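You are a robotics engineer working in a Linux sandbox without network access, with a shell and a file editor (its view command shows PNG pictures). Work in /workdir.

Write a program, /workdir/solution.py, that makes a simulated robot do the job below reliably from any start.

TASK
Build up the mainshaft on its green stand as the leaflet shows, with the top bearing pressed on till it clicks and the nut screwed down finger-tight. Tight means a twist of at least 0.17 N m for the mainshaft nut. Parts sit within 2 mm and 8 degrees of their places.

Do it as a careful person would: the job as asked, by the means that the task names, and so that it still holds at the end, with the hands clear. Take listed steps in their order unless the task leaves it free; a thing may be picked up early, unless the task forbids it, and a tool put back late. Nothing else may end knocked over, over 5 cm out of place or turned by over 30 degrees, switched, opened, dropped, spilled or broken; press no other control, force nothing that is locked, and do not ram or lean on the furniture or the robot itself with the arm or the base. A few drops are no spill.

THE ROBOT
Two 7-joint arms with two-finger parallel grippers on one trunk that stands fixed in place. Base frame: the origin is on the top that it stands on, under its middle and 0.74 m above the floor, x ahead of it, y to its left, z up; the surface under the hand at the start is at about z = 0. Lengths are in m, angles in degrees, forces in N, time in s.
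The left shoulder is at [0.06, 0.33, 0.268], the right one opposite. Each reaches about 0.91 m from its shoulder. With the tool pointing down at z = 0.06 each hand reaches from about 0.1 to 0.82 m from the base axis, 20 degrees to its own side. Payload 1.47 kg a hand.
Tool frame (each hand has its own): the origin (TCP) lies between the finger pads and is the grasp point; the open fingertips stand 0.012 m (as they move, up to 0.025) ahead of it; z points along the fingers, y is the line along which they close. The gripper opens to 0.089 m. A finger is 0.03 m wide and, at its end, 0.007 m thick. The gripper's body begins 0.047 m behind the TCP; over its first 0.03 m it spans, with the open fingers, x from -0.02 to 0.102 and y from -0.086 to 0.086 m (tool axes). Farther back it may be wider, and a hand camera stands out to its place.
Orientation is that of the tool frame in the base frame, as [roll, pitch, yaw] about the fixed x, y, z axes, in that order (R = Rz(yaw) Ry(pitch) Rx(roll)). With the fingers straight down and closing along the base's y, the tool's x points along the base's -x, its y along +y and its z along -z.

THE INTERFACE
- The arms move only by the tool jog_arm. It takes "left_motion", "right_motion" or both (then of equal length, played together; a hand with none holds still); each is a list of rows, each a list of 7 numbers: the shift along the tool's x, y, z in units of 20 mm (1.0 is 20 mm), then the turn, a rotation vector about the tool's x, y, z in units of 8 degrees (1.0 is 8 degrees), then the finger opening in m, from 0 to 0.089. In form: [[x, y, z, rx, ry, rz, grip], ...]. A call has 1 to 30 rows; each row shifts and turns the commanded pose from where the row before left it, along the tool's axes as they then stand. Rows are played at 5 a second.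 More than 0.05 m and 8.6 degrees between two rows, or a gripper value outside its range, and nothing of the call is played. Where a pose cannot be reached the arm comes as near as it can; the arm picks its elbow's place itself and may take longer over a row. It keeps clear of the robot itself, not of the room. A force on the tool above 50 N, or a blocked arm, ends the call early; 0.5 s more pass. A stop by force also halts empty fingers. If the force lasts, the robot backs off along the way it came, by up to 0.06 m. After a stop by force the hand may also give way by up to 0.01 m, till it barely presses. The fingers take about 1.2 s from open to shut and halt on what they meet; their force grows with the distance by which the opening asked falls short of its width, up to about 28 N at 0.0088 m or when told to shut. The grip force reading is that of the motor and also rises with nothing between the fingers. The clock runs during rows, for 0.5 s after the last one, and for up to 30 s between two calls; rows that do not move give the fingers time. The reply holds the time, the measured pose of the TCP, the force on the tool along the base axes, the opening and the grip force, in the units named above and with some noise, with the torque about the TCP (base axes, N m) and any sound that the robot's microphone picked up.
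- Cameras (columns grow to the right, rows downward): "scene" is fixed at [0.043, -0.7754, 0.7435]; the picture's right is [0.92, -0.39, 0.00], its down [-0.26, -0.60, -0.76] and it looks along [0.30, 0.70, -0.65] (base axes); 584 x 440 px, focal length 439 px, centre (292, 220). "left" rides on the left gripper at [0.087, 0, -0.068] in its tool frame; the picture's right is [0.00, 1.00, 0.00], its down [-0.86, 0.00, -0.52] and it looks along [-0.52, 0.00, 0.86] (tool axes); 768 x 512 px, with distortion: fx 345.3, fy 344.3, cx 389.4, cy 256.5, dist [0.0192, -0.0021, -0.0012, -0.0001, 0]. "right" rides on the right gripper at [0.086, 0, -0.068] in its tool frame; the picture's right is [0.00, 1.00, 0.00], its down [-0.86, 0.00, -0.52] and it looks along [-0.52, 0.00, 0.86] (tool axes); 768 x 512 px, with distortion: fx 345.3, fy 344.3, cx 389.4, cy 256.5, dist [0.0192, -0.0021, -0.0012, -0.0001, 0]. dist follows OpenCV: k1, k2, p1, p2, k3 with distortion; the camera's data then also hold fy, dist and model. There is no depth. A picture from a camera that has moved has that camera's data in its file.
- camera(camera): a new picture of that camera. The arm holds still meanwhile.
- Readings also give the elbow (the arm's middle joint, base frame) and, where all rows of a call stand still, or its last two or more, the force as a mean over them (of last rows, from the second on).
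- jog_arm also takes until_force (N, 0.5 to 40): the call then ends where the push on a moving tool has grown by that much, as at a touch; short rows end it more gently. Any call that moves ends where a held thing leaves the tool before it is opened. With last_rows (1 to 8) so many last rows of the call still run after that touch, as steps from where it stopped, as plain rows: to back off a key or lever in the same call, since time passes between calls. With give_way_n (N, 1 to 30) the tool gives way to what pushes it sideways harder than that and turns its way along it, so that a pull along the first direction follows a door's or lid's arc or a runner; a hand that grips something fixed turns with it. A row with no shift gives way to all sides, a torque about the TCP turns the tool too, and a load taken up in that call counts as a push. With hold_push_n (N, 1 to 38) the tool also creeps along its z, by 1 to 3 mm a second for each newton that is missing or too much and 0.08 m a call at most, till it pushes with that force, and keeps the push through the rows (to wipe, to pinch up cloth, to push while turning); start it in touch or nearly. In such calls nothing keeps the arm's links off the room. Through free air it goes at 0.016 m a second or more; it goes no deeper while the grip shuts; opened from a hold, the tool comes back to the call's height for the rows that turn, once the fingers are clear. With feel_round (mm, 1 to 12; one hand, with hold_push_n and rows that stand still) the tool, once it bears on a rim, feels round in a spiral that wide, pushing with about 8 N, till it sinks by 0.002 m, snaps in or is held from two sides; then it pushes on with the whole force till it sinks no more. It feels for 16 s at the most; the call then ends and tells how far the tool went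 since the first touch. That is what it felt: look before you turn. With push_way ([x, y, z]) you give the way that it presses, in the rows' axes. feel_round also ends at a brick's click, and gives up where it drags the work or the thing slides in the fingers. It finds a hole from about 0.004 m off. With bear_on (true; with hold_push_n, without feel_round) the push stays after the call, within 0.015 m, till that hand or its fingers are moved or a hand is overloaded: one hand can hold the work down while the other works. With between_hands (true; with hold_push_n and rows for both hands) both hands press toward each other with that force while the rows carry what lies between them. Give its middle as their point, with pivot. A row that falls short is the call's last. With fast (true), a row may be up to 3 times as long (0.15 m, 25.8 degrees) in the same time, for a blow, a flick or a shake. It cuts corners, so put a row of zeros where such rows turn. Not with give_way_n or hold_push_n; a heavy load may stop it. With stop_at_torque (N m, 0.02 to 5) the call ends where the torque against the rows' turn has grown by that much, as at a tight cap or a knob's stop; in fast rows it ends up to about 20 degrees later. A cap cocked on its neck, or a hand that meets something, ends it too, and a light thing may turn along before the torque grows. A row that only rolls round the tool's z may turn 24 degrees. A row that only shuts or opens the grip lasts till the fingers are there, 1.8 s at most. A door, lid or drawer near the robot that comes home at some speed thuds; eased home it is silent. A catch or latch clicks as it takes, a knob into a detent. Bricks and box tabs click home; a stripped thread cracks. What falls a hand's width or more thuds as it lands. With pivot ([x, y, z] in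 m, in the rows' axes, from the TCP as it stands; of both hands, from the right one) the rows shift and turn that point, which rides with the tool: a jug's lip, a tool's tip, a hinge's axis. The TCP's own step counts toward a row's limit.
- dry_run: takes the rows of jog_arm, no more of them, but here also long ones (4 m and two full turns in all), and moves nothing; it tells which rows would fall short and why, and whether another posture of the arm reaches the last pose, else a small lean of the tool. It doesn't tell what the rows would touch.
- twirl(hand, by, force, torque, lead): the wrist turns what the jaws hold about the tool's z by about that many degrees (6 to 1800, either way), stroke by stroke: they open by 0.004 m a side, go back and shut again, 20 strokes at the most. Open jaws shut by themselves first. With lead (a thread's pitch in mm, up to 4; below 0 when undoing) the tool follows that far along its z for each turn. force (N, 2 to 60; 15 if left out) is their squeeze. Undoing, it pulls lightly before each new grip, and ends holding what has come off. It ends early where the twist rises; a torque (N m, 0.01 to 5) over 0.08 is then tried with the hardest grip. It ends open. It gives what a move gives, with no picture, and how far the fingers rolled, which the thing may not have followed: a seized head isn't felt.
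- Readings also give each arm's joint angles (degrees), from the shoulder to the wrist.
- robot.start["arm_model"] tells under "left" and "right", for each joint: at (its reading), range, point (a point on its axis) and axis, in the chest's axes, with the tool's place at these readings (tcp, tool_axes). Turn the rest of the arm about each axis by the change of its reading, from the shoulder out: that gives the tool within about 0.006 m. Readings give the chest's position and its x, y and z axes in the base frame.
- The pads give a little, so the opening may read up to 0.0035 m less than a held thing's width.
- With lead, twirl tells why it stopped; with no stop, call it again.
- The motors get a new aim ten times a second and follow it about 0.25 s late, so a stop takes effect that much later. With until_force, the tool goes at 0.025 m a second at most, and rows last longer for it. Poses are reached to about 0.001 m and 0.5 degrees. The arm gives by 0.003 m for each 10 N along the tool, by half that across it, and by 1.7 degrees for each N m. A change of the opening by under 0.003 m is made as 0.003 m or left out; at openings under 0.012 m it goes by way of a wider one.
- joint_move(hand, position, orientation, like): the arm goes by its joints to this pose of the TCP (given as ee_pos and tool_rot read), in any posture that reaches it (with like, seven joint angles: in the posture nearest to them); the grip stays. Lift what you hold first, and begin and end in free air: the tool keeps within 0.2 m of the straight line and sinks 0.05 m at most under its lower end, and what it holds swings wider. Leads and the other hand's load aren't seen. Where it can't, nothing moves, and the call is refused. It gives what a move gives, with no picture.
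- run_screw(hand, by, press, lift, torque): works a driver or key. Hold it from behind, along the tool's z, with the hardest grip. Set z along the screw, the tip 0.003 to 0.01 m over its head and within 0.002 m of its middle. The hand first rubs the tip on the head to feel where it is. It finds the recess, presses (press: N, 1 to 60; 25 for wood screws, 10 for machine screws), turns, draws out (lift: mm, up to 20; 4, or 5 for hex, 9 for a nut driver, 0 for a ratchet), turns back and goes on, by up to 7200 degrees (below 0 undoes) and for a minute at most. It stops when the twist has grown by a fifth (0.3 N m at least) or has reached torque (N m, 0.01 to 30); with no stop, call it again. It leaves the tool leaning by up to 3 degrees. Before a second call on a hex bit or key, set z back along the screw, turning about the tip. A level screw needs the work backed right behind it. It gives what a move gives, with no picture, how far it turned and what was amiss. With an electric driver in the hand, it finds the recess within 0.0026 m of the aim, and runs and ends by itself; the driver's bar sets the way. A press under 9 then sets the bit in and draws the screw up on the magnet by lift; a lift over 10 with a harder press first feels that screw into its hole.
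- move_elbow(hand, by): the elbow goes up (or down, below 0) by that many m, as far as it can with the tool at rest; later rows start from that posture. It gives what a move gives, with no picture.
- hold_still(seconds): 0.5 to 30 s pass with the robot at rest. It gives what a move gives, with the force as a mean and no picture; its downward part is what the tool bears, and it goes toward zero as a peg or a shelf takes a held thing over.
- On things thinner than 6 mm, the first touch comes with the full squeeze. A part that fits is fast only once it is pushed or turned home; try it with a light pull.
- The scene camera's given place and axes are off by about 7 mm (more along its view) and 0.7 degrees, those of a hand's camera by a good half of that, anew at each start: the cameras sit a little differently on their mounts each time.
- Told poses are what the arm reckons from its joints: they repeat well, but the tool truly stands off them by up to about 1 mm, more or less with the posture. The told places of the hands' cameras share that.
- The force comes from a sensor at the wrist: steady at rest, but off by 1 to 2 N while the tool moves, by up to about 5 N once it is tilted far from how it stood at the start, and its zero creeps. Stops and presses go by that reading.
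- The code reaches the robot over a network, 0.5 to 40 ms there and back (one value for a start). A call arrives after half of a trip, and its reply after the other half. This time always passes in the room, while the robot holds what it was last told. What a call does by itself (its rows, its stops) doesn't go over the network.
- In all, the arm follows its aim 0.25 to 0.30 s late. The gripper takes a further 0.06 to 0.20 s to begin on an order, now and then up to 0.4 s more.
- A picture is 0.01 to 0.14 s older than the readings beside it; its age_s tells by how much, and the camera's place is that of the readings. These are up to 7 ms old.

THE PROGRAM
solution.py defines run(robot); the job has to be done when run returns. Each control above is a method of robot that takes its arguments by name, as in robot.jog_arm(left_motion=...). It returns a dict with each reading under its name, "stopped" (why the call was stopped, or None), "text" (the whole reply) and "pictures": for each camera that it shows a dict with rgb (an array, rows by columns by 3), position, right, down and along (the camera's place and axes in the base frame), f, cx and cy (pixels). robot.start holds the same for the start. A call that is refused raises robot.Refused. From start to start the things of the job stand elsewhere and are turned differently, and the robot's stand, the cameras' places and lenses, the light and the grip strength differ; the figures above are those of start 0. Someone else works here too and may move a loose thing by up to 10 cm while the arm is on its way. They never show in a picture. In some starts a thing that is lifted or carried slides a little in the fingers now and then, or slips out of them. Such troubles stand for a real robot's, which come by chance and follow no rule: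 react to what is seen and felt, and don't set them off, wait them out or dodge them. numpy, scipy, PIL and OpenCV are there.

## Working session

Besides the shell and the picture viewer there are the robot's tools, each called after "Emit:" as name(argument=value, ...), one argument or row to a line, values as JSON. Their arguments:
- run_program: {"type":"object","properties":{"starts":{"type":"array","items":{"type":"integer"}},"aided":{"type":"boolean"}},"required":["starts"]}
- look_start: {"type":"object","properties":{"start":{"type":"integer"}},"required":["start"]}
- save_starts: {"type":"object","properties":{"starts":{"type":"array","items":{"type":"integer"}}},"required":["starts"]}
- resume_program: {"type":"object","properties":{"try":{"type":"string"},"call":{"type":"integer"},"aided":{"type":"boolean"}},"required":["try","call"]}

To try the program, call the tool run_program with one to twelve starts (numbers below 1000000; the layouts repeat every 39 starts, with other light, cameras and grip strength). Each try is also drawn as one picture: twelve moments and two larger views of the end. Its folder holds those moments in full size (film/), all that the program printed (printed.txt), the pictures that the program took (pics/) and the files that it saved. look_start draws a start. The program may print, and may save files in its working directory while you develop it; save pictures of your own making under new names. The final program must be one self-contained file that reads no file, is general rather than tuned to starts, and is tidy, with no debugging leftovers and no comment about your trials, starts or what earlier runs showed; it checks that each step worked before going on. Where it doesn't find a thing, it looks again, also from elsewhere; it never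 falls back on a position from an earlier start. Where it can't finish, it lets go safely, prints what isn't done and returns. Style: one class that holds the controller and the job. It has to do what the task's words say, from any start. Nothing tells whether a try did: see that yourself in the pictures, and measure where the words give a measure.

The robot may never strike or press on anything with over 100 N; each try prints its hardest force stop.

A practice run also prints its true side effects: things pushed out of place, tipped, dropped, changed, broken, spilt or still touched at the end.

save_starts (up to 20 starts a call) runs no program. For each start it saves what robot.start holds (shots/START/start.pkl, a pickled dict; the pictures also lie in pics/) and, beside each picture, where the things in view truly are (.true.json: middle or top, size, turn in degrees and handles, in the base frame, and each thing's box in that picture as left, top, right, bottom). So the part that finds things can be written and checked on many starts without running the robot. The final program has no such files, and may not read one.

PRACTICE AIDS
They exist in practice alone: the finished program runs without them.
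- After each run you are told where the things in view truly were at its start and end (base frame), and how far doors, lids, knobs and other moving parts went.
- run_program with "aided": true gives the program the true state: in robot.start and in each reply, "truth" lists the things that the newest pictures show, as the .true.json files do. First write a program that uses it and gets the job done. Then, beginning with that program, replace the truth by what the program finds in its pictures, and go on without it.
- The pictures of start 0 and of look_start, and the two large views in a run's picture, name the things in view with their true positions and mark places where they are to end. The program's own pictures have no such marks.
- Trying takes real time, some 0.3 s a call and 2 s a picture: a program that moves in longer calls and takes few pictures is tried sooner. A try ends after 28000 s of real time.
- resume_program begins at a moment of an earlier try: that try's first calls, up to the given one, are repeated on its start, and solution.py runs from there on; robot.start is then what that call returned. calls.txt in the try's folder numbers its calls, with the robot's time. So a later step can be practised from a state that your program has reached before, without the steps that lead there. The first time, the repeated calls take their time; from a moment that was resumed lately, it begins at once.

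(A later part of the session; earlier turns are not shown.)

```bash
cd /workdir && cat src/c4_find.py src/d_grasp.py
```

```text
    # ------------------------------------------------------------- finding things

    def mosaic(self, views, points, measure):
        """What the measure gives for the pictures as they lie on a grid, averaged; and how well each cell is seen."""
        total, weights = 0.0, 0.0
        for view in views:
            flat, seen = self.from_above(view, view.rgb, points)
            weight = seen * np.maximum(self.unit(view.eye - points)[..., 2] - 0.55, 0) ** 2
            if weight.any():
                total, weights = total + weight * measure(view, flat, seen), weights + weight
        return total / (weights + np.full(points.shape[:2], 0.01)), weights

    def find_boards(self):
        def wood(view, flat, _):
            return np.linalg.norm(self.tint(view, cv2.blur(flat, (2, 2)))[..., :2] - WOOD, axis=2) < 0.13

        points = self.bench_grid(0.002, BOARD)
        mask = cv2.morphologyEx((self.mosaic(self.views, points, wood)[0] > 0.5).astype(np.uint8),
                                cv2.MORPH_OPEN, np.ones((7, 7)))
        self.boards = []
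        for outline in cv2.findContours(mask, cv2.RETR_EXTERNAL, cv2.CHAIN_APPROX_SIMPLE)[0]:
            (column, row), sides, angle = cv2.minAreaRect(outline)
            if min(sides) > 80:
                self.boards.append(Record(centre=points[0, 0, :2] + 0.002 * np.array([row, column]), yaw=-angle,
                                          half=0.001 * (np.array(sides[::-1]) + 1)))

    def round_places(self, points):
        """The places on the grid round which the pictures show circular edges, and how clearly; the best first."""
        x, y = np.meshgrid(*[np.arange(-16.0, 17)] * 2)
        square = np.maximum(x * x + y * y, 1)
        rings = [np.exp(-(np.sqrt(square) - radius) ** 2) for radius in np.arange(4, 16, 1.25)]

        def roundness(view, flat, seen):
            field = self.edge_field(flat, faint=0.06) * seen[..., None]
            along, across = cv2.split(field)
            answers = [cv2.filter2D(along, -1, ring * (x * x - y * y) / square / ring.sum())
                       + cv2.filter2D(across, -1, ring * 2 * x * y / square / ring.sum()) for ring in rings]
            return cv2.dilate(np.linalg.norm(np.maximum(answers, 0), axis=0), np.ones((3, 3)))

        votes = cv2.GaussianBlur(self.mosaic(self.views, points, roundness)[0], (0, 0), 1.5)
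        peaks = (votes == cv2.dilate(votes, np.ones((11, 11)))) & (votes > 0.15)
        return sorted(zip(points[peaks], votes[peaks]), key=lambda pair: -pair[1])

    def miscolour(self, part, patches):
        """How far the colour of the part's top is from that of its kind; a glint may have paled it."""
        radius, height, red, blue, darkest, brightest = FACES[part.kind]
        around = np.radians(np.arange(0, 360, 15))[:, None]
        ring = (part.centre + (height / 1000 - KINDS[part.kind].height / 2) * part.axis
                + radius / 1000 * (np.cos(around) * part.mark + np.sin(around) * np.cross(part.axis, part.mark)))
        if self.lies(part):
            ring, red, blue, darkest, brightest = part.centre + 0.2 * (ring - ring.mean(axis=0)), 0, 0, -3, 1
        tints = np.array([np.median(self.tint(p.view, self.sample(p.view.rgb, self.project(p.view, ring))), axis=0)
                          for p in patches])
        paled = np.linspace(0, 1.15, 24)
        allowed = paled >= np.interp(tints[:, 2:], (-0.1, 0.5), (0.65, 0))
        off = np.linalg.norm(tints[:, None, :2] - paled[:, None] * (red, blue), axis=2) + 9 * ~allowed
        glint = 0.7 if len(patches) < 3 else 0
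        return (max(np.median(off.min(axis=1)) - 0.08, 0) + 0.5 * max(darkest - np.median(tints[:, 2]), 0)
                + 0.5 * max(tints[:, 2].min() - brightest - glint, 0))

    def judged(self, part, patches):
        """The part with its score lessened where its colour or its height over the ground is amiss."""
        kind = KINDS[part.kind]
        lowest = part.centre[2] - (kind.height * abs(part.axis[2]) + kind.width * np.hypot(*part.axis[:2])) / 2
        afloat = max(lowest - self.ground_height(part.centre[None])[0] - 0.004 - PEDESTAL * (kind.height < 0.008), -0.005 - lowest, 0)
        part.raw = part.score, self.miscolour(part, patches), afloat  # DEBUG
        part.score = part.score - 40 * afloat - self.miscolour(part, patches)
        return part

    def guesses(self, views, place, kinds):
        """The likeliest fits of parts of these kinds that stand or lean at the place."""
        patches = self.best_patches(views, place, 0.042, 5)
        ground, found = self.ground_height(place[None])[0], []
        for name in kinds if patches else ():
            kind = KINDS[name]
            middle = np.r_[place[:2], ground + kind.height / 2 + 0.007 * (kind.height < 0.008)]
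            part = Record(kind=name, centre=middle, axis=UP, mark=np.array([1.0, 0, 0]))
            part = self.fit(part, patches[:3], (0.003, 0.003, 0.002, 0.12, 0.12, 0.3), rounds=4, tries=120)
            found.append(self.judged(part, patches))
        return [self.refit(part, patches, ((0.002, 0.1), (0.003, 0.25)))
                for part in sorted(found, key=lambda part: -part.score)[:4] if part.score > 0.2]

    def lying_guesses(self, views, place, kinds):
        """The likeliest fits of parts of these kinds that lie on their side at the place."""
        patches, found = self.best_patches(views, place, 0.042, 5), []
        for name in kinds if len(patches) > 1 else ():
            middle = np.r_[place[:2], self.ground_height(place[None])[0] + KINDS[name].width / 2]
            starts = [self.fit(Record(kind=name, centre=middle, axis=axes[:, 0], mark=axes[:, 1]), patches[:3],
                               (0.006, 0.006, 0.001, 0.4, 0.03, 0.2), axes, rounds=4, tries=300)
                      for axes in (self.turn(UP, yaw) for yaw in range(0, 360, 30))]
            found.append(self.refit(max(starts, key=lambda part: part.score), patches, ((0.002, 0.1),)))
        return found

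    def refit(self, part, patches, doubts):
        """The best of several fits, one for each doubt about the part's place (m) and lean (radians)."""
        fits = [self.fit(part, patches, (shift, shift, shift, lean, lean, 0.25), self.axes_of(part))
                for shift, lean in doubts]
        return max((self.judged(fit, patches) for fit in fits), key=lambda fit: fit.score)

    def merit(self, part, roundness):
        """How likely a fit is a real part: less so on the leaflet, by the bench's other work, or where none was."""
        ahead, aside = np.abs(part.centre[:2] - self.stand)
        astray = aside > 0.46 or (part.centre[0] > self.stand[0] and ahead > 0.21 and aside < 0.25)
        refuted = sum(kind == part.kind and np.linalg.norm(place - part.centre) < 0.02 for kind, place in self.refuted)
        return part.score + 0.5 * min(roundness, 0.7) - 0.25 * astray - 0.15 * self.lies(part) - 0.15 * refuted

    def find_parts(self):
        """Finds the parts that are still needed in the pictures of the bench."""
        places = [(place, roundness) for place, roundness in self.round_places(self.bench_grid(0.002, 0.022))
                  if np.linalg.norm(place[:2] - self.stand) > 0.036]
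        guesses, self.parts = [], []
        for guess, more in [(self.guesses, 8)] * 3 + [(self.lying_guesses, 20)]:
            sure = [part for part in self.parts if part.score > 0.62 - 0.12 * (part.kind == "hub")]
            kinds = Counter(self.needed) - Counter(part.kind for part in sure)
            for place, roundness in places[:len(self.needed) + more]:
                if self.stands_apart(place, sure):
                    guesses += [(self.merit(part, roundness), part) for part in guess(self.views, place, kinds)]
            self.parts = []
            for merit, part in sorted(guesses, key=lambda pair: -pair[0]):
                if (merit > 0.45 and self.stands_apart(part.centre, self.parts)
                        and sum(other.kind == part.kind for other in self.parts) < self.needed.count(part.kind)):
                    self.parts.append(part)
        for part in self.parts:
            self.set_level(part)

    @staticmethod
    def lies(part):
        """Whether the part lies on its side."""
        return abs(part.axis[2]) < 0.5

    @staticmethod
    def stands_apart(place, parts):
        return all(np.linalg.norm((place - part.centre)[:2]) > KINDS[part.kind].width / 2 + 0.005 for part in parts)

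    def set_level(self, part, eye=None):
        """Takes a part that hardly leans as level, and as resting on the ground or the pedestal just under it."""
        if self.angle(part.axis, UP) < 7:
            part.axis, part.mark = UP, self.unit(part.mark * (1, 1, 0))
            ground, height = self.ground_height(part.centre[None])[0], KINDS[part.kind].height
            errors = np.array([0, ground, BOARD + PEDESTAL * (height < 0.008)]) + height / 2 - part.centre[2]
            error, ray = errors[np.argmin(np.abs(errors))], UP if eye is None else eye - part.centre
            part.centre = part.centre + (abs(error) < 0.0035) * error * ray / ray[2]

    def find_clutter(self):
        """Marks what else stands on the bench, and the bare places on which a part can be put down."""
        def strange(view, flat, _):
            tint = self.tint(view, flat)
            rough = cv2.blur(np.abs(tint[..., 2] - cv2.blur(tint[..., 2], (3, 3))), (3, 3))
            return (np.linalg.norm(tint[..., :2] - on_board[..., None] * WOOD, axis=2) > 0.12) | (rough > 0.06)

        points = self.bench_grid(0.004, 0.012)
        on_board = self.ground_height(points) > 0
        odd, weights = self.mosaic(self.views, points, strange)
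        known = np.minimum(self.room_distance(points), self.post_distance(points, self.part_posts()))
        edges = cv2.morphologyEx(on_board.astype(np.uint8), cv2.MORPH_GRADIENT, np.ones((9, 9))) > 0
        on_plate = (np.abs(points[..., :2] - self.stand) < 0.06).all(axis=-1)
        other = ndimage.binary_opening((odd > 0.6) & (known > 0.015) & ~edges & ~on_plate, np.ones((2, 2)))
        spots = points[::2, ::2][other[::2, ::2]]
        self.clutter = np.c_[spots[:, :2], np.tile((0.005, 0.085), (len(spots), 1))]
        room = 0.004 * ndimage.distance_transform_edt(np.pad((odd < 0.4) & (weights > 0.05) & ~edges & ~on_plate, 1))
        self.bare = points[::6, ::6][room[1:-1:6, 1:-1:6] > 0.042]
        self.dbg = odd, other, room[1:-1, 1:-1] > 0.042  # DEBUG

    def locate_shaft(self, hand, views):
        """Finds the shaft's tip as this arm reckons it, in its pictures from all sides."""
        tip = Record(kind="tip", centre=np.r_[self.stand, SHAFT_TOP - 0.01], axis=UP, mark=np.array([1.0, 0, 0]))
        patches = [self.patch(Record(**{**vars(view), "blockers": NOTHING}), tip.centre, 0.035) for view in views]
        fits = [self.fit(tip, patches, (0.006, 0.006, 0.0007, 1e-4, 1e-4, 1e-4), tries=300) for _ in range(4)]
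        tip = max(fits, key=lambda fit: fit.score)
        print("tip", hand, (tip.centre * 1000).round(1), [round(f.score, 2) for f in fits])  # DEBUG
        if tip.score < 0.33:
            self.arms[hand].grey = None
            raise RuntimeError("the shaft's tip was not found")
        self.arms[hand].shaft = self.arms[hand].tip = self.stand = tip.centre[:2]
        self.arms[hand].over_shaft = True

    def survey(self):
        """Looks the bench over with both hands; a hand that does so for the first time also checks its camera."""
        if self.stand is None:
            self.find_stand()
        height, self.views = self.random.uniform(0.24, 0.3) if self.views else 0.3, []
        cells = self.bench_grid(0.03, 0.015)[2:-1, 1:-1].reshape(-1, 3)
        for hand, arm in sorted(self.arms.items(), key=lambda item: self.parked(item[0])):
            self.park(HANDS[hand == "left"])
            circle = self.circle_shaft(hand) if arm.grey is None else []
            views = circle + self.look_over(hand, cells[cells[:, 1] * arm.side < 0.04], height, 8)
            if arm.grey is None and len(views) > 2:
                self.calibrate(hand, views, len(circle))
                if circle:
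                    self.locate_shaft(hand, circle)
            self.views += views if arm.grey is not None else []
        self.study()
        self.surveyed = True

    def study(self):
        self.find_boards()
        self.find_parts()
        self.find_clutter()

    def sight(self, hand, part, doubts):
        """Takes a close picture of a part and sets its pose right."""
        patch = self.patch(self.picture(hand), part.centre, 0.055)
        fit = self.refit(part, [patch], doubts)
        self.report_fit("sight", fit, patch)  # DEBUG
        if fit.score < 0.42 - 0.08 * (part.kind == "hub" or self.lies(part)):
            self.refuted.append((part.kind, part.centre))
            raise RuntimeError(f"the {KINDS[part.kind].name} is not where it was seen")
        self.set_level(fit, patch.view.eye)
        vars(part).update(vars(fit))

    def measure_held(self, hand):
        """Finds how the held part sits between the fingers."""
        held, (place, axes) = self.arms[hand].held, self.pose(hand)
        part = Record(kind=held.kind, centre=place + axes @ held.centre, axis=axes @ held.axis, mark=axes @ held.mark)
        view = self.picture(hand)
        view.blockers = NOTHING
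        patches = [self.patch(view, part.centre, 0.045)]
        near, *far = [self.fit(part, patches, (shift, 0.0004, shift, 0.008, lean, 0.02), axes)
                      for shift, lean in ((0.001, 0.03), (0.003, 0.1), (0.006, 0.2), (0.006, 0.2), (0.008, 0.4))]
        far = max(far, key=lambda fit: fit.score)
        fit = far if far.score > near.score + 0.06 else near
        self.report_fit("held%s" % ("" if fit is near else " FAR"), fit, patches[0])  # DEBUG
        if fit.score < 0.3:
            raise RuntimeError(f"the {KINDS[held.kind].name} does not sit well in the fingers")
        ray = self.unit(fit.centre - view.eye)
        centre = fit.centre + (fit is near) * 0.5 * ray * (ray @ (part.centre - fit.centre))
        held.centre, held.mark = axes.T @ (centre - place) * (1, 0, 1), axes.T @ fit.mark
        held.axis = self.unit(axes.T @ fit.axis * (1, 0, 1))

    def shaft_views(self):
        """Two pictures of the shaft from different sides."""
        hand = min((hand for hand in HANDS if self.arms[hand].over_shaft), key=self.parked)
        arm, views = self.arms[hand], []
        self.park(HANDS[hand == "left"])
        wrist = np.clip(self.joints(hand)[6], -150, 150) + self.random.uniform(-10, 10)
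        for angle in wrist - np.sign(wrist) * np.array([0, 130, 65]):
            if len(views) < 2 and self.travel(hand, np.r_[arm.watch[:6], angle]):
                views.append(self.picture(hand))
        if not views:
            raise RuntimeError("the shaft cannot be looked at")
        heights = np.arange(0.06, SHAFT_TOP - 0.005, 0.004)
        for view in views:
            view.blockers = np.array([(*arm.tip, z) for z in heights]), np.where(heights < SPLINE_TOP, 0.012, 0.0075)
        return views

    def find_on_shaft(self, name, seat):
        """The part of this kind as it is seen on the shaft, at its seat or stuck above it."""
        kind, views, fits = KINDS[name], self.shaft_views(), []
        tip = self.arms[views[0].hand].tip
        play = SHAPES[name][0][0][0] / 1000 - 0.012
        starts = [(seat, 0.0006, 0.03)] + [(z, 0.001, 0.06) for z in np.arange(seat + 0.004, SHAFT_TOP + 0.004, 0.007)]
        starts += [(seat + rise, play / 2, 0.25) for rise in np.arange(0.003, 0.032, 0.002) if play > 0.002]
        for underside, shift, lean in starts:
            part = Record(kind=name, centre=np.r_[tip, underside + kind.height / 2], axis=UP, mark=np.array([1.0, 0, 0]))
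            patches = [self.patch(view, part.centre, 0.045) for view in views]
            fit = self.fit(part, patches, (shift, shift, 0.003, lean, lean, 0.3), rounds=7, tries=100 + round(600 * lean))
            fit.score -= self.miscolour(fit, patches) + 100 * max(seat + kind.height / 2 - 0.003 - fit.centre[2], 0)
            fit.aside = np.linalg.norm(fit.centre[:2] - tip)
            fits.append(fit)
        self.dbg = fits  # DEBUG
        best = max(fits, key=lambda fit: fit.score + 0.04 * (fit is fits[0]))
        for view in views: self.report_fit("on shaft %.1f %.1f/%.2f" % (1000 * (best.centre[2] - kind.height / 2 - seat), 1000 * best.aside, fits[0].score), best, self.patch(view, best.centre, 0.04))  # DEBUG
        return best

    def sits(self, part, height):
        """Whether a part on the shaft is level and centred, with its underside no higher than this."""
        return (part.centre[2] - KINDS[part.kind].height / 2 < height + 0.0028 and part.aside < 0.0025
                and self.angle(part.axis, UP) < 7)
    # ------------------------------------------------------------ choosing grasps

    def ground_height(self, points):
        """Height of the bench, of a board or of the stand's plate under these points."""
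        slabs = self.boards + ([Record(centre=self.stand, yaw=0.0, half=0.05)] if self.stand is not None else [])
        height = np.zeros(points.shape[:-1])
        for slab in slabs:
            local = (points[..., :2] - slab.centre) @ self.turn(UP, slab.yaw)[:2, :2]
            height[(np.abs(local) < slab.half + 0.004).all(axis=-1)] = BOARD + 0.001 * (slab.centre is self.stand)
        return height

    def grasp_pose(self, part, yaw, pitch, spare):
        """The tool pose whose fingers close across the part, or None where the ground is in their way."""
        kind = KINDS[part.kind]
        if self.lies(part):
            bearing = np.degrees(np.arctan2(part.axis[1], part.axis[0]))
            upright, period, point, most = np.eye(3), 180, part.centre - 0.008 * UP, 0.012
        else:
            axis = part.axis * np.sign(part.axis[2])
            upright, point = self.swing(UP, axis), part.centre + (kind.hold - kind.height / 2) * axis
            flat = upright.T @ part.mark
            bearing, period = (np.degrees(np.arctan2(flat[1], flat[0])) + 90, 60) if part.kind == "nut" else (yaw, 1)
            most = 0.6 * (kind.height - kind.hold) + 0.0003
        yaw = bearing + period * round((yaw - bearing) / period)
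        axes, reach = upright @ self.down(yaw, pitch), self.tip_reach(kind.width)
        place = point - axes @ (np.clip(pitch * 0.0004, -0.007, 0.007), 0, reach)
        corners = place + np.array([(x, side * (kind.width / 2 + y), reach) for x in (-0.015, 0, 0.015)
                                    for y in (0.002, 0.005 + spare / 2) for side in (-1, 1)]) @ axes.T
        lift = max(0.0, (self.ground_height(corners) + 0.001 - corners[:, 2]).max())
        return Record(place=place + lift * UP, axes=axes, yaw=yaw, pitch=pitch, spare=spare,
                      cost=abs(pitch) / 60 + 250 * lift) if lift < most else None

    def reach_plans(self, hand, poses, opening, part=None, swivels=(0,), wrists=(0,), back=0.08, ahead=0.003,
                    way=None):
        """Ways for this hand to come straight in to one of these poses, the best first."""
        if not poses:
            return []
        places, axes = np.array([p.place for p in poses]), np.array([p.axes for p in poses])
        ways = self.unit(UP - axes[:, :, 2]) if way is None else np.tile(way, (len(poses), 1))
        near, soft = np.full((2, len(poses)), 1.0)
        for distance in (0, 0.015, 0.04, back / 2, back) + (-ahead / 2, -ahead) * bool(ahead > 0.09):
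            balls, radii = self.hand_balls(hand, places + distance * ways, axes, opening, with_load=False)
            gaps = np.minimum(self.room_distance(balls), self.post_distance(balls, self.part_posts(part))) - radii
            bulk = radii > 0.01
            gaps[:, bulk] = np.minimum(gaps[:, bulk], balls[:, bulk, 2] - radii[bulk] - BOARD)
            if distance < 0 or (way is not None and part is not None):
                gaps[:, len(BODY_BALLS):] = 1
            near = np.minimum(near, gaps.min(axis=1))
            soft = np.minimum(soft, (self.post_distance(balls, self.clutter) - radii).min(axis=1))
        kept = np.flatnonzero(near > 0.002)
        if not len(kept):
            return []
        q, index = self.postures(hand, places[kept], axes[kept], swivels, wrists)
        index = kept[index]
        hover, gap = q, np.full(len(q), 1.0)
        for distance in np.linspace(-ahead, back, 4):
            if not len(q):
                return []
            hover, valid = self.solve(hand, places[index] + distance * ways[index], axes[index], hover, rounds=6)
            gap = np.minimum(gap, self.clearance(hand, hover, opening))
            valid &= gap > 0.003
            q, hover, gap, index = q[valid], hover[valid], gap[valid], index[valid]
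        plans = []
        for posture, above, room, i in zip(q, hover, gap, index):
            cost = (2 * np.exp(-near[i] / 0.004) + 3 * np.exp(-room / 0.012) + np.clip(0.01 - soft[i], 0, 0.03) * 60
                    + poses[i].cost + max(posture[1], 0) / 100
                    + abs(posture[2]) / 80 + abs(posture[4]) / 200 + abs(posture[6]) / 1000
                    + np.maximum(np.abs(posture[[3, 4, 6]]) - (168, 100, 140), 0).sum() / 30)
            plans.append(Record(**{**vars(poses[i]), "cost": cost}, hand=hand, hover=above, way=ways[i], back=back,
                                opening=opening))
        return sorted(plans, key=lambda plan: plan.cost)

    def grasp_plans(self, part):
        """Ways to take a part, the best first; awkward ones are only sought where plain ones fail."""
        width = KINDS[part.kind].width
        pitches = (-50, -42, -58) if self.lies(part) else (0, 8, 15, -15, -28, -40, -55)
        self.free_ahead = part.centre[0] + width / 2 + 0.018
        plans = []
        for some, swivels, wrists, spare, good in (
                (pitches[:1], (0,), (0,), 0.018, 0.6), (pitches[1:], (0,), (0, -70, 70), 0.018, 1.8),
                (pitches, (-30, 30, -60, 60), (0, -90, 90), 0.018, 3.0), (pitches, (0, -45, 45), (0,), 0.007, 0)):
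            poses = [self.grasp_pose(part, yaw, pitch, spare) for yaw in range(0, 360, 15) for pitch in some]
            poses = list({(round(pose.yaw) % 360, pose.pitch): pose for pose in poses if pose}.values())
            for hand, arm in self.arms.items():
                if arm.grey is not None and np.linalg.norm((part.centre - arm.point[0])[:2]) < 0.8:
                    for plan in self.reach_plans(hand, poses, width + spare, part, swivels, wrists):
                        plan.cost += 0.3 * (plan.pitch != 0) + 0.5 * (not arm.over_shaft) + 1.0 * (spare < 0.01)
                        plans.append(plan)
            plans.sort(key=lambda plan: plan.cost)
            if plans and plans[0].cost < good:
                break
        return plans

    def level_poses(self, held, middle, yaws):
        """Tool poses that hold the part level with its middle at this point."""
        poses = []
        for yaw in yaws:
            axes = self.swing(self.down(yaw) @ held.axis, UP) @ self.down(yaw)
            poses.append(Record(place=middle - axes @ held.centre, axes=axes, cost=0.0))
        return poses

    def shaft_plans(self, hand, held, low):
        """Ways to lower a held part onto the shaft, down to this height of its middle."""
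        arm = self.arms[hand]
        poses = self.level_poses(held, np.r_[arm.shaft, SHAFT_TOP + 0.004], range(0, 360, 20))
        for swivels in ((0,), (-30, 30, -60, 60)):
            plans = self.reach_plans(hand, poses, 0.05, swivels=swivels, back=0.05, ahead=SHAFT_TOP - low, way=UP)
            if plans:
                break
        for plan in plans:
            plan.cost += max(abs(plan.hover[6]) - 60, 0) / 50 + np.abs(plan.hover - self.joints(hand)).max() / 300
        return sorted(plans, key=lambda plan: plan.cost)
```

```bash
cd /workdir && cat src/c1_views.py src/c2_calib.py src/c3_fit.py; cat dev/x4.py
```

```text
    # ------------------------------------------------------------------ pictures

    def blockers(self, hand, q):
        """Middles and radii of the balls that can hide the bench from this hand's camera."""
        fixed = [(x, y, z, radius * 1.05) for x, y, radius, top in self.fixed_posts() if radius < 0.1
                 for z in np.arange(0, top - 0.6 * radius, radius)]
        fixed += [(-0.005 - 0.22 * rise, 0, 0.1 + rise, 0.027) for rise in np.arange(0, 0.4, 0.03)]
        middles, radii = [np.tile(np.array(fixed)[:, :3], (len(q), 1, 1))], [np.array(fixed)[:, 3]]
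        for name, arm in self.arms.items():
            points, about, tcp, axes = self.chain(name, q if name == hand else np.tile(self.joints(name), (len(q), 1)))
            links, links_r = self.link_balls(name, points, about, NEAR_BALLS + ELBOW_BALLS + FAR_BALLS)
            fist, fist_r = self.hand_balls(name, tcp, axes, arm.opening)
            kept = (np.linalg.norm(fist[0] - tcp[0] - axes[0] @ LENS, axis=1) > 0.05) | (name != hand)
            middles += [links, fist[:, kept]]
            radii += [links_r, np.maximum(fist_r[kept], 0.004 + fist_r[kept] * 0.9)]
        return np.concatenate(middles, axis=1), np.concatenate(radii)

    @staticmethod
    def hidden(eye, points, middles, radii):
        """Which of the points lie behind a ball, as seen from the eye."""
        rays, offsets = points - eye, middles - eye
        length = np.linalg.norm(rays, axis=-1, keepdims=True)
        along = (rays / length) @ offsets.T
        return ((along > 0) & (along < length) & ((offsets ** 2).sum(axis=1) - along ** 2 < radii ** 2)).any(axis=-1)

    def picture(self, hand):
        shot = self.robot.camera(camera=hand)["pictures"][hand]
        middles, radii = self.blockers(hand, self.joints(hand)[None])
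        view = Record(hand=hand, rgb=np.asarray(shot["rgb"]), blockers=(middles[0], radii),
                      told=(np.array(shot["position"]), np.array([shot["right"], shot["down"], shot["along"]])),
                      focal=np.array([shot["f"], shot["fy"]]), centre=np.array([shot["cx"], shot["cy"]]),
                      dist=np.array(shot["dist"]))
        view.eye, view.axes = self.mounted(view, self.arms[hand].mount)
        return view

    @staticmethod
    def mounted(view, mount):
        """The camera's place and axes, set right by the shift and turn of its mount."""
        eye, axes = view.told
        return eye + mount[:3] @ axes, Rotation.from_rotvec(mount[3:]).as_matrix() @ axes

    @staticmethod
    def project(view, points):
        """Pixels at which the points show."""
        local = (points - view.eye) @ view.axes.T
        depth = np.maximum(local[..., 2], 1e-3)
        x, y = np.clip(local[..., 0] / depth, -2, 2), np.clip(local[..., 1] / depth, -2, 2)
        k1, k2, p1, p2, k3 = view.dist
        square = x * x + y * y
        scale = 1 + square * (k1 + square * (k2 + square * k3))
        return view.centre + view.focal * np.stack([x * scale + 2 * p1 * x * y + p2 * (square + 2 * x * x),
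                                                    y * scale + 2 * p2 * x * y + p1 * (square + 2 * y * y)], axis=-1)

    @staticmethod
    def rays(view, pixels):
        """Unit rays through these pixels, in the camera's axes."""
        matrix = np.array([[view.focal[0], 0, view.centre[0]], [0, view.focal[1], view.centre[1]], [0, 0, 1]])
        flat = cv2.undistortPoints(np.reshape(pixels, (-1, 1, 2)).astype(float), matrix, view.dist)[:, 0]
        return np.c_[flat, np.ones(len(flat))] / np.sqrt(1 + (flat ** 2).sum(axis=1, keepdims=True))

    @staticmethod
    def sample(image, pixels):
        """The image's values at these pixels."""
        count = pixels.size // 2
        padded = np.zeros((count // 256 + 1, 256, 2), np.float32)
        padded.reshape(-1, 2)[:count] = pixels.reshape(-1, 2)
        values = cv2.remap(image, padded, None, cv2.INTER_LINEAR, borderMode=cv2.BORDER_REPLICATE)
        return values.reshape(-1, *image.shape[2:])[:count].reshape(*pixels.shape[:-1], *image.shape[2:])

    def shows(self, view, points):
        """Which of the points are in the picture, with nothing of the robot or the stand before them."""
        pixels = self.project(view, points)
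        inside = ((pixels > 3) & (pixels < np.array(view.rgb.shape[1::-1]) - 4)).all(axis=-1)
        return inside & ~self.hidden(view.eye, points, *view.blockers)

    @staticmethod
    def grid(low, high, step, height):
        """Points of a level grid; rows run along x, columns along y."""
        x, y = np.meshgrid(np.arange(low[0], high[0], step), np.arange(low[1], high[1], step), indexing="ij")
        return np.stack([x, y, np.full(x.shape, float(height))], axis=-1)

    def from_above(self, view, image, points):
        """The image as it lies on a level grid, and where the grid is in sight."""
        coarse = self.shows(view, points[::4, ::4]).astype(np.uint8)
        seen = cv2.erode(coarse, np.ones((2, 2), np.uint8), anchor=(0, 0)).repeat(4, axis=0).repeat(4, axis=1)
        return self.sample(image, self.project(view, points)), seen[:len(points), :points.shape[1]] > 0

    def look_over(self, hand, cells, height, most, enough=0.04):
        """Takes the pictures that together show these points of the bench best; returns them."""
        arm, views = self.arms[hand], []
        spots = self.grid(cells.min(axis=0) - 0.1, cells.max(axis=0) + 0.11, 0.1, height).reshape(-1, 3)
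        spots[:, :2] += self.random.uniform(-0.03, 0.03, (len(spots), 2))
        spots = spots[(np.linalg.norm((spots - arm.point[0])[:, :2], axis=1) < 0.55) & (spots[:, 0] > 0)]
        if not len(spots):
            return views
        bearings = np.degrees(np.arctan2(*(spots - arm.point[0])[:, 1::-1].T))
        axes = np.array([self.down(bearing + yaw, pitch) for bearing in bearings
                         for yaw, pitch in ((180, -25), (180, 0), (90, -20), (-90, -20), (30, -25), (-30, -25))])
        q, _ = self.postures(hand, spots.repeat(6, axis=0) - axes @ LENS, axes)
        q = q[(np.abs(q[:, [3, 4, 6]]) < (165, 60, 165)).all(axis=1)]
        if len(q):
            q = q[self.clearance(hand, q, floor=0.06) > 0.035]
        if not len(q):
            return views
        (middles, radii), (_, _, places, axes) = self.blockers(hand, q), self.chain(hand, q)
        worth = np.zeros((len(q), len(cells)))
        for i, eye in enumerate(places + axes @ LENS):
            local = (cells - eye) @ axes[i] @ GAZE.T
            inside = (np.abs(local[:, :2]) < local[:, 2:] * (1.0, 0.64)).all(axis=1)
            worth[i] = inside * ~self.hidden(eye, cells, middles[i], radii + 0.004) * self.unit(eye - cells)[:, 2] ** 4
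        need = np.ones(len(cells))
        while len(views) < most and (worth @ need).max() > enough * len(cells) ** 0.5 * 10:
            best = np.argmax(worth @ need / (1 + np.abs(q - self.joints(hand)).max(axis=1) / 800))
            if self.travel(hand, q[best]):
                views.append(self.picture(hand))
                need *= 1 - 0.85 * worth[best]
            worth[best] = 0
        return views

    # ------------------------------------------------------ the stand and the shaft

    def green_plate(self, view):
        """The place in a picture that is most like the stand's green square, and how like it is."""
        points = self.grid((0.05, -0.65), (0.48, 0.4), 0.002, 0.01)
        rgb, seen = self.from_above(view, cv2.GaussianBlur(view.rgb.astype(np.float32), (0, 0), 1.2), points)
        seen[[0, -1]] = seen[:, [0, -1]] = False
        red, green, blue = np.moveaxis(rgb + 6, -1, 0)
        mask = ((green > 1.12 * red) & (green > 1.03 * blue)).astype(np.float32)
        inside, outside = mask * seen, np.maximum(mask, ~seen).astype(np.float32)

        def band(image, small, large):
            sums = [cv2.boxFilter(image, -1, (side, side), normalize=False, borderType=cv2.BORDER_REPLICATE)
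                    for side in (small, large)]
            return (sums[1] - sums[0]) / (large ** 2 - small ** 2)

        likeness = band(inside, 29, 49) - 2 * band(outside, 53, 63)
        best = np.unravel_index(np.argmax(likeness), likeness.shape)
        return points[best][:2], likeness[best]

    def find_stand(self):
        """Looks for the stand from more and more places, till one picture shows it clearly enough."""
        seen = [(None, 0.0)]
        for attempt in range(5):
            for hand in ("right", "left"):
                middle = np.array([0.27, -self.arms[hand].side * (0.12, 0.33)[attempt % 2]])
                cells = self.grid(middle - 0.12, middle + 0.13, 0.04, 0).reshape(-1, 3)
                seen += map(self.green_plate, self.look_over(hand, cells, 0.42, 1 + attempt // 2, 0))
                place, likeness = max(seen, key=lambda pair: pair[1])
                if likeness > 0.64 - 0.05 * attempt:
                    self.stand = place
                    return
        raise RuntimeError("the green stand was not found")

    def circle_shaft(self, hand):
        """Pictures of the shaft from all sides, for which only the wrist turns."""
        arm = self.arms[hand]
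        arm.shaft = self.stand
        plans = self.shaft_plans(hand, Record(centre=np.zeros(3), axis=-UP), 0.16)
        arm.watch, views = plans[0].hover if len(plans) > 10 else None, []
        for wrist in np.arange(-150, 151, 60) if arm.watch is not None else ():
            if self.travel(hand, np.r_[arm.watch[:6], wrist]):
                views.append(self.picture(hand))
        return views

    def bench_grid(self, step, height):
        """A level grid over the part of the bench on which the parts may lie."""
        x, y = self.stand
        return self.grid((-0.06, y - 0.52), (x + 0.28, y + 0.54), step, height)

    def bench_grey(self, views):
        """The colour that the grey bench has in these pictures."""
        points = self.bench_grid(0.01, 0).reshape(-1, 3)
        colours = np.vstack([self.sample(view.rgb, self.project(view, points))[self.shows(view, points)]
                             for view in views]) + 8.0
        warmth = colours[:, 0] / colours[:, 2]
        return np.median(colours[warmth < np.percentile(warmth, 45)], axis=0)

    def tint(self, view, colours):
        """Colours beside the bench's: the logarithms of red and of blue over green, and of the brightness."""
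        return np.log((colours + 8.0) / self.arms[view.hand].grey) @ np.array([[1, 0, 1 / 3], [-1, -1, 1 / 3], [0, 1, 1 / 3]])

    def common_marks(self, views):
        """Marks on the bench that show in two pictures: both indices, and the pixels in each."""
        points, flats, marks = self.bench_grid(0.001, 0.004), [], []
        for view in views:
            flat, seen = self.from_above(view, np.log(view.rgb.mean(axis=2, dtype=np.float32) + 12), points)
            fine = cv2.GaussianBlur(flat, (0, 0), 1.2) - cv2.GaussianBlur(flat, (0, 0), 6)
            seen &= self.unit(view.eye - points)[..., 2] > 0.6
            flats.append(((128 + 127 * np.tanh(fine / 0.15)).astype(np.uint8),
                          cv2.erode(seen.astype(np.uint8), np.ones((25, 25), np.uint8), borderValue=0)))
        for i, j in zip(*np.triu_indices(len(views), 1)):
            (a, in_a), (b, in_b) = flats[i], flats[j]
            here = cv2.goodFeaturesToTrack(a, 150, 0.002, 14, mask=in_a & in_b, blockSize=9)
            if here is None:
                continue
            there = cv2.calcOpticalFlowPyrLK(a, b, here, None, winSize=(21, 21), maxLevel=2)[0]
            window = np.mgrid[-9:10:2, -9:10:2].reshape(2, -1).T
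            patches = [self.sample(image.astype(np.float32), at + window) for image, at in ((a, here), (b, there))]
            alike = np.prod([self.unit(p - p.mean(axis=1, keepdims=True)) for p in patches], axis=0).sum(axis=1)
            good = (alike > 0.85) & (np.linalg.norm(there - here, axis=2)[:, 0] < 25)
            pixels = [self.project(views[k], points[0, 0] + 0.001 * np.c_[at[good, 0, ::-1], np.zeros(good.sum())])
                      for k, at in ((i, here), (j, there))]
            marks += [(i, j, *pair) for pair in np.hstack(pixels)]
        return np.array(marks).reshape(-1, 6)

    def calibrate(self, hand, views, exact):
        """Finds how the camera sits on its mount: the rays to a mark must meet, most of them on the bench.

        The first views, as many as exact tells, differ by a turn of the wrist alone and count most.
        """
        marks = self.common_marks(views)
        index = marks[:, :2].astype(int).T
        local = [self.rays(views[0], marks[:, 2:4]), self.rays(views[0], marks[:, 4:6])]
        weight = np.where((index < exact).all(axis=0), 1 / 0.0002, 1 / 0.0008)

        def meeting(mount):
            eyes, axes = map(np.array, zip(*(self.mounted(view, mount) for view in views)))
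            a, b = (np.einsum("ni,nij->nj", rays, axes[k]) for rays, k in zip(local, index))
            across, base = np.cross(a, b), eyes[index[1]] - eyes[index[0]]
            length = (np.cross(base, b) * across).sum(axis=1) / (across * across).sum(axis=1)
            return (base * self.unit(across)).sum(axis=1), eyes[index[0], 2] + length * a[:, 2], np.linalg.norm(across, axis=1)

        def errors(mount, level):
            gap, height, spread = meeting(mount)
            return np.r_[gap * weight, level * (height - ground) * spread / 0.0008, mount / (0.004, 0.004, 0.008, 0.007, 0.007, 0.007)]

        mount, ground = np.zeros(6), 0.0
        mount = least_squares(errors, mount, args=(0,), loss="soft_l1", x_scale=0.001).x
        heights = meeting(mount)[1]
        counts = ndimage.gaussian_filter1d(np.histogram(heights, np.arange(-0.02, 0.0301, 0.0005))[0].astype(float), 2)
        level = -0.01975 + 0.0005 * np.argmax(np.sqrt(counts[:-18] * counts[18:]))
        ground = BOARD * (heights > level + BOARD / 2)
        on_ground = np.abs(heights - level - ground) < 0.003
        mount = least_squares(errors, mount, args=(on_ground,), loss="soft_l1", x_scale=0.001).x
        mount = least_squares(errors, mount, args=(on_ground,), loss="cauchy", x_scale=0.001).x
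        self.dbg = (meeting(mount), weight, on_ground, level, ground)  # DEBUG
        self.arms[hand].mount, self.arms[hand].grey = mount, self.bench_grey(views)
        for view in views:
            view.eye, view.axes = self.mounted(view, mount)

    # --------------------------------------------------------- fitting part shapes

    @staticmethod
    def edge_field(rgb, blur=0.6, faint=0.018):
        """Where an image has edges, and their direction as the cosine and sine of twice the angle."""
        smooth = cv2.GaussianBlur(rgb.astype(np.float32), (0, 0), blur)
        grey = smooth.mean(axis=2)
        dx, dy = (cv2.Scharr(1.8 * smooth - 0.8 * grey[..., None], -1, x, 1 - x, scale=1 / 32) for x in (1, 0))
        xx, yy, xy = ((a * b).mean(axis=2) for a, b in ((dx, dx), (dy, dy), (dx, dy)))
        strongest = cv2.dilate(xx + yy, np.ones((2 * round(blur) + 1,) * 2))
        least = (faint * (grey + 10)) ** 2 / (blur + 0.4) + 2 * np.percentile((xx + yy)[::2, ::2], 35)
        return (np.dstack([xx - yy, 2 * xy]) / (strongest + least)[..., None]).astype(np.float32)

    def patch(self, view, point, radius):
        """The edges of a picture round a point: sharp, a little blurred, and much blurred."""
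        scale = view.focal[0] / max((point - view.eye) @ view.axes[2], 0.04)
        middle, size = self.project(view, point), np.array(view.rgb.shape[1::-1])
        low = np.clip(middle - 1.4 * radius * scale, 0, size - 8).astype(int)
        high = np.clip(middle + 1.4 * radius * scale, low + 8, size).astype(int)
        rgb = view.rgb[low[1]:high[1], low[0]:high[0]]
        sharp, smooth = self.edge_field(rgb), self.edge_field(rgb, 0.4 + 0.0007 * scale)
        return Record(view=view, corner=low, scale=scale,
                      fields=(1.5 * cv2.GaussianBlur(sharp, (0, 0), 0.5), 1.15 * smooth,
                              0.5 * smooth + cv2.GaussianBlur(smooth, (0, 0), 0.001 * scale)))

    @staticmethod
    def outline(kind, eye):
        """Points, directions and weights of the edges that show from the eye, from the part's middle."""
        rings, circles = (np.array(table, float) for table in SHAPES[kind])
        eye = eye * 1000 + (0, 0, rings[:, 3].max() / 2)
        around = np.tile(np.radians(np.arange(5, 360, 10)), len(circles))
        radius, height, weight = circles.repeat(36, axis=0).T
        facing = np.where((kind == "nut") & (radius > 10), (around // (np.pi / 3) + 0.5) * np.pi / 3, around)
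        radius = radius / np.cos(around - facing)
        points = np.c_[radius * np.cos(around), radius * np.sin(around), height]
        ways = np.c_[-np.sin(facing), np.cos(facing), 0 * facing]
        _, wall, bottom, top = rings[0]
        aside = np.hypot(*eye[:2])
        sides = np.arctan2(eye[1], eye[0]) + np.arccos(min(wall / aside, 1)) * np.array([-1, 1])
        if kind == "nut":
            sides, wall = np.radians(np.arange(0, 360, 60)), wall / np.cos(np.pi / 6)
        lines = [(wall * np.cos(side), wall * np.sin(side), z) for side in sides for z in np.linspace(bottom, top, 9)[1::2]]
        points, ways = np.vstack([points, lines]), np.vstack([ways, np.tile(UP, (len(lines), 1))])
        facing = abs(eye[2]) / np.linalg.norm(eye)
        weight = np.r_[weight * min(0.2 + 2.5 * facing, 1),
                       np.full(len(lines), (top - bottom) / 10 * np.sqrt(1 - facing ** 2))]
        rays = (eye - points) / np.linalg.norm(eye - points, axis=1, keepdims=True)
        ahead = points[:, None] + rays[:, None] * np.array([-1.5, 1, 2, 3, 5, 7, 10, 13, 17, 21, 25, 30])[:, None]
        out, up = np.hypot(ahead[..., :1], ahead[..., 1:2]), ahead[..., 2:]
        solid = ((out > rings[:, 0] + 0.2) & (out < rings[:, 1] - 0.2) & (up > rings[:, 2]) & (up < rings[:, 3])).any(axis=2)
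        free, weight = ~solid[:, 1:].any(axis=1), weight * np.where(solid[:, 0] & (kind in BLACK), 0.4, 1)
        return (points[free] - (0, 0, rings[:, 3].max() / 2)) / 1000, ways[free], weight[free]

    @staticmethod
    def axes_of(part):
        return np.c_[part.mark, np.cross(part.axis, part.mark), part.axis]

    def agreement(self, part, patches, steps, level):
        """How well the pictures' edges follow the part's after each small shift and turn of the part.

        Also gives the quadratic form that tells how far a step moves the edges.
        """
        axes = self.axes_of(part)
        total, weights, form = np.zeros(len(steps)), 0.0, np.zeros((6, 6))
        for patch in patches:
            view = patch.view
            points, ways, weight = self.outline(part.kind, (view.eye - part.centre) @ axes)
            arms, ways = points @ axes.T, ways @ axes.T
            shown = self.shows(view, part.centre + arms)
            arms, ways, weight = arms[shown], ways[shown], weight[shown]
            pixels = self.project(view, part.centre + arms + 1e-4 * np.eye(4, 3, -1)[:, None])
            slope = (pixels[1:] - pixels[0]).transpose(1, 2, 0) / 1e-4
            x, y = self.unit(np.einsum("nij,nj->ni", slope, ways)).T
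            slope = np.concatenate([slope, np.cross(arms[:, None], slope)], axis=2)
            moved = (steps @ slope.reshape(-1, 6).T).reshape(len(steps), -1, 2) + (pixels[0] - patch.corner)
            wanted = weight[:, None] * np.c_[y * y - x * x, -2 * x * y]
            total += self.sample(patch.fields[level], moved).reshape(len(steps), -1) @ wanted.ravel()
            across = (slope[:, 0] * y[:, None] - slope[:, 1] * x[:, None]) / patch.scale
            form, weights = form + across.T @ (across * weight[:, None]), weights + weight.sum()
        return total / max(weights, 25), form / max(weights, 25)

    def fit(self, part, patches, spread, frame=np.eye(3), rounds=9, tries=200):
        """The part, shifted and turned till its edges lie on those of the pictures, with their agreement.

        The spread tells how far off it may be along the frame's axes (m) and about them (radians).
        """
        part = Record(**vars(part))
        basis = np.kron(np.eye(2), frame.T) * np.array(spread)[:, None]
        gone, steps = np.zeros(6), self.random.standard_normal((3 * tries, 6))
        for size in 0.0007 * 0.7 ** np.arange(rounds):
            level = 2 if size > 0.0004 else int(size > 0.0002 or part.kind == "hub")
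            steps[0] = 0
            scores, form = self.agreement(part, patches, steps @ basis, level)
            order = np.argsort(0.004 * ((gone + steps) ** 2).sum(axis=1) - scores)
            step, part.score = steps[order[0]], scores[order[0]]
            gone, turn = gone + step, Rotation.from_rotvec((step @ basis)[3:]).as_matrix()
            part.centre, part.axis, part.mark = part.centre + (step @ basis)[:3], turn @ part.axis, turn @ part.mark
            scatter = np.linalg.cholesky(np.linalg.inv(3 * np.eye(6) + basis @ form @ basis.T / size ** 2))
            parents = steps[order[self.random.exponential(tries / 40, tries).astype(int) % tries]]
            steps = parents - step + self.random.standard_normal((tries, 6)) @ scatter.T * 0.7
        return part

    def best_patches(self, views, point, radius, most):
        """Patches of the pictures that show the place round a point best."""
        ring = point + radius * 0.6 * np.array([(0, 0, 0), (1, 0, 0), (0, 1, 0), (-1, 0, 0), (0, -1, 0)])
        worth = np.array([self.shows(view, ring).mean() ** 3 * self.unit(view.eye - point)[2] ** 2
                          / np.linalg.norm(view.eye - point) for view in views])
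        return [self.patch(views[i], point, radius) for i in np.argsort(-worth)[:most] if worth[i] > 0.3 * worth.max()]


# ---- logged job
import pickle, time, builtins
_LOG=open('log.txt','w')
def print(*a,**k): builtins.print(*a,file=_LOG,flush=True)
np.set_printoptions(suppress=True,precision=1,linewidth=220)
class X(MainshaftBuilder):
    def report(s,tag,h):
        r=s.state; st=r['stopped']
        if st: st='TOUCH' if 'as much as was asked' in st else st
        ex=[l for l in r['text'].split('\n') if not any(l.startswith(k) for k in ('time','left_','right_','chest','left joints','right joints','stopped','hardest','stops so'))]
        print(' ',tag,h[0],' '.join('%.1f'%(v*1000) for v in r[h+'_ee_pos']),st or '','F',r[h+'_force'],r[h+'_torque'][2],'w',r[h+'_gripper_width'],r[h+'_grasp_force'],ex or '')
    def peek(s,h):
        if 'truth' not in s.robot.start: return
        import sys,os; sys.path.insert(0,'/workdir/dev'); import truth as TR
        S=TR.shaft(int(os.getcwd().split('start')[-1])); held=s.arms[h].held; p,R=s.pose(h)
        T=[t for t in s.robot.camera(camera=h)['truth'] if TR.SHORT.get(t['name'])==held.kind and t['centre'][2]>0.06 and abs(t['centre'][2]-p[2])<0.05]
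        for t in T:
            d=np.r_[np.array(t['centre'][:2])-S,t['centre'][2]-(p+R@held.centre)[2]]*1000
            print('     PEEK',held.kind,h[0],'off',d,'tool xy',(R.T@(d*(1,1,0)))[:2],'tilt',t['tilt'],'yaw',t['yaw'])
    def note(s,r):
        if r['stopped'] and 'as much as was asked' not in r['stopped']: print('  STOP',r['time'],r['stopped'])
        h=[l for l in r['text'].splitlines() if l.startswith('heard')]
        if h: print('  ',h,r['time'])
        return MainshaftBuilder.note(s,r)
    def report_fit(s,tag,f,p):
        v=p.view; c=s.project(v,f.centre); R=int(min(345*0.05/max((f.centre-v.eye)@v.axes[2],0.05),200))
        lo=np.clip(c-R,0,(760,500)).astype(int); w=Record(**vars(v)); w.rgb=v.rgb[lo[1]:lo[1]+2*R,lo[0]:lo[0]+2*R].copy(); w.centre=v.centre-lo
        s.fits.append((tag,dict(vars(f)),dict(vars(w)),s.state['time']))
        print('  #%d'%(len(s.fits)-1),tag,f.kind,f.centre*1000,'tilt %.0f score %.2f'%(s.angle(f.axis,UP),f.score))
    def study(s):
        s.surveys.append(dict(views=[dict(vars(v)) for v in s.views],stand=s.stand,needed=list(s.needed),stack_top=s.stack_top,arms={h:dict(mount=a.mount,grey=a.grey,shaft=a.shaft,over_shaft=a.over_shaft) for h,a in s.arms.items()}))
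        MainshaftBuilder.study(s)
        print('survey',len(s.views),'views',s.state['time'],{h:(a.over_shaft,a.mount*1000) for h,a in s.arms.items()},len(s.boards),'boards')
        print('  '+'; '.join('%s %.0f %.0f %.0f t%.0f %.2f'%(p.kind,*p.centre*1000,s.angle(p.axis,UP),p.score) for p in s.parts))
    def measure_held(s,h):
        held=s.arms[h].held; a,b=held.centre,held.axis
        MainshaftBuilder.measure_held(s,h)
        print('     held',a*1000,'->',held.centre*1000,'pitch %.1f -> %.1f'%tuple(np.degrees(np.arctan2(-v[0],-v[2])) for v in (b,held.axis)))
    def checkpoint(s,tag):
        d={k:v for k,v in vars(s).items() if k not in('robot','views','fits','surveys','dbg','state')}
        d['arms']={h:dict(vars(a),held=a.held and vars(a.held)) for h,a in s.arms.items()}; d['parts']=[vars(p) for p in s.parts]; d['boards']=[vars(p) for p in s.boards]
        pickle.dump(d,open('ck_%07.1f_%s.pkl'%(s.state['time'],tag),'wb'))
    def do_step(s,name,seat):
        s.checkpoint('step_'+name); return MainshaftBuilder.do_step(s,name,seat)
    def lead_down(s,h,seat):
        s.checkpoint('lead_'+s.arms[h].held.kind); return MainshaftBuilder.lead_down(s,h,seat)
def restore(robot,f,cls=None):
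    x=(cls or X).__new__(cls or X); d=pickle.load(open(f,'rb')); vars(x).update(d); x.robot=robot; x.state=robot.start; x.views=[]; x.fits=[]; x.surveys=[]
    x.arms={h:Record(**dict(a,held=a['held'] and Record(**a['held']))) for h,a in d['arms'].items()}; x.parts=[Record(**p) for p in d['parts']]; x.boards=[Record(**p) for p in d['boards']]
    return x
def run(robot):
    x=X(robot); x.fits=[]; x.surveys=[]; t0=time.time()
    try: x.build()
    finally:
        print('real',round(time.time()-t0),'sim',x.state['time'])
        pickle.dump(dict(fits=x.fits,surveys=x.surveys[:3]),open('log.pkl','wb'))
        builtins.print('needed',x.needed)
```

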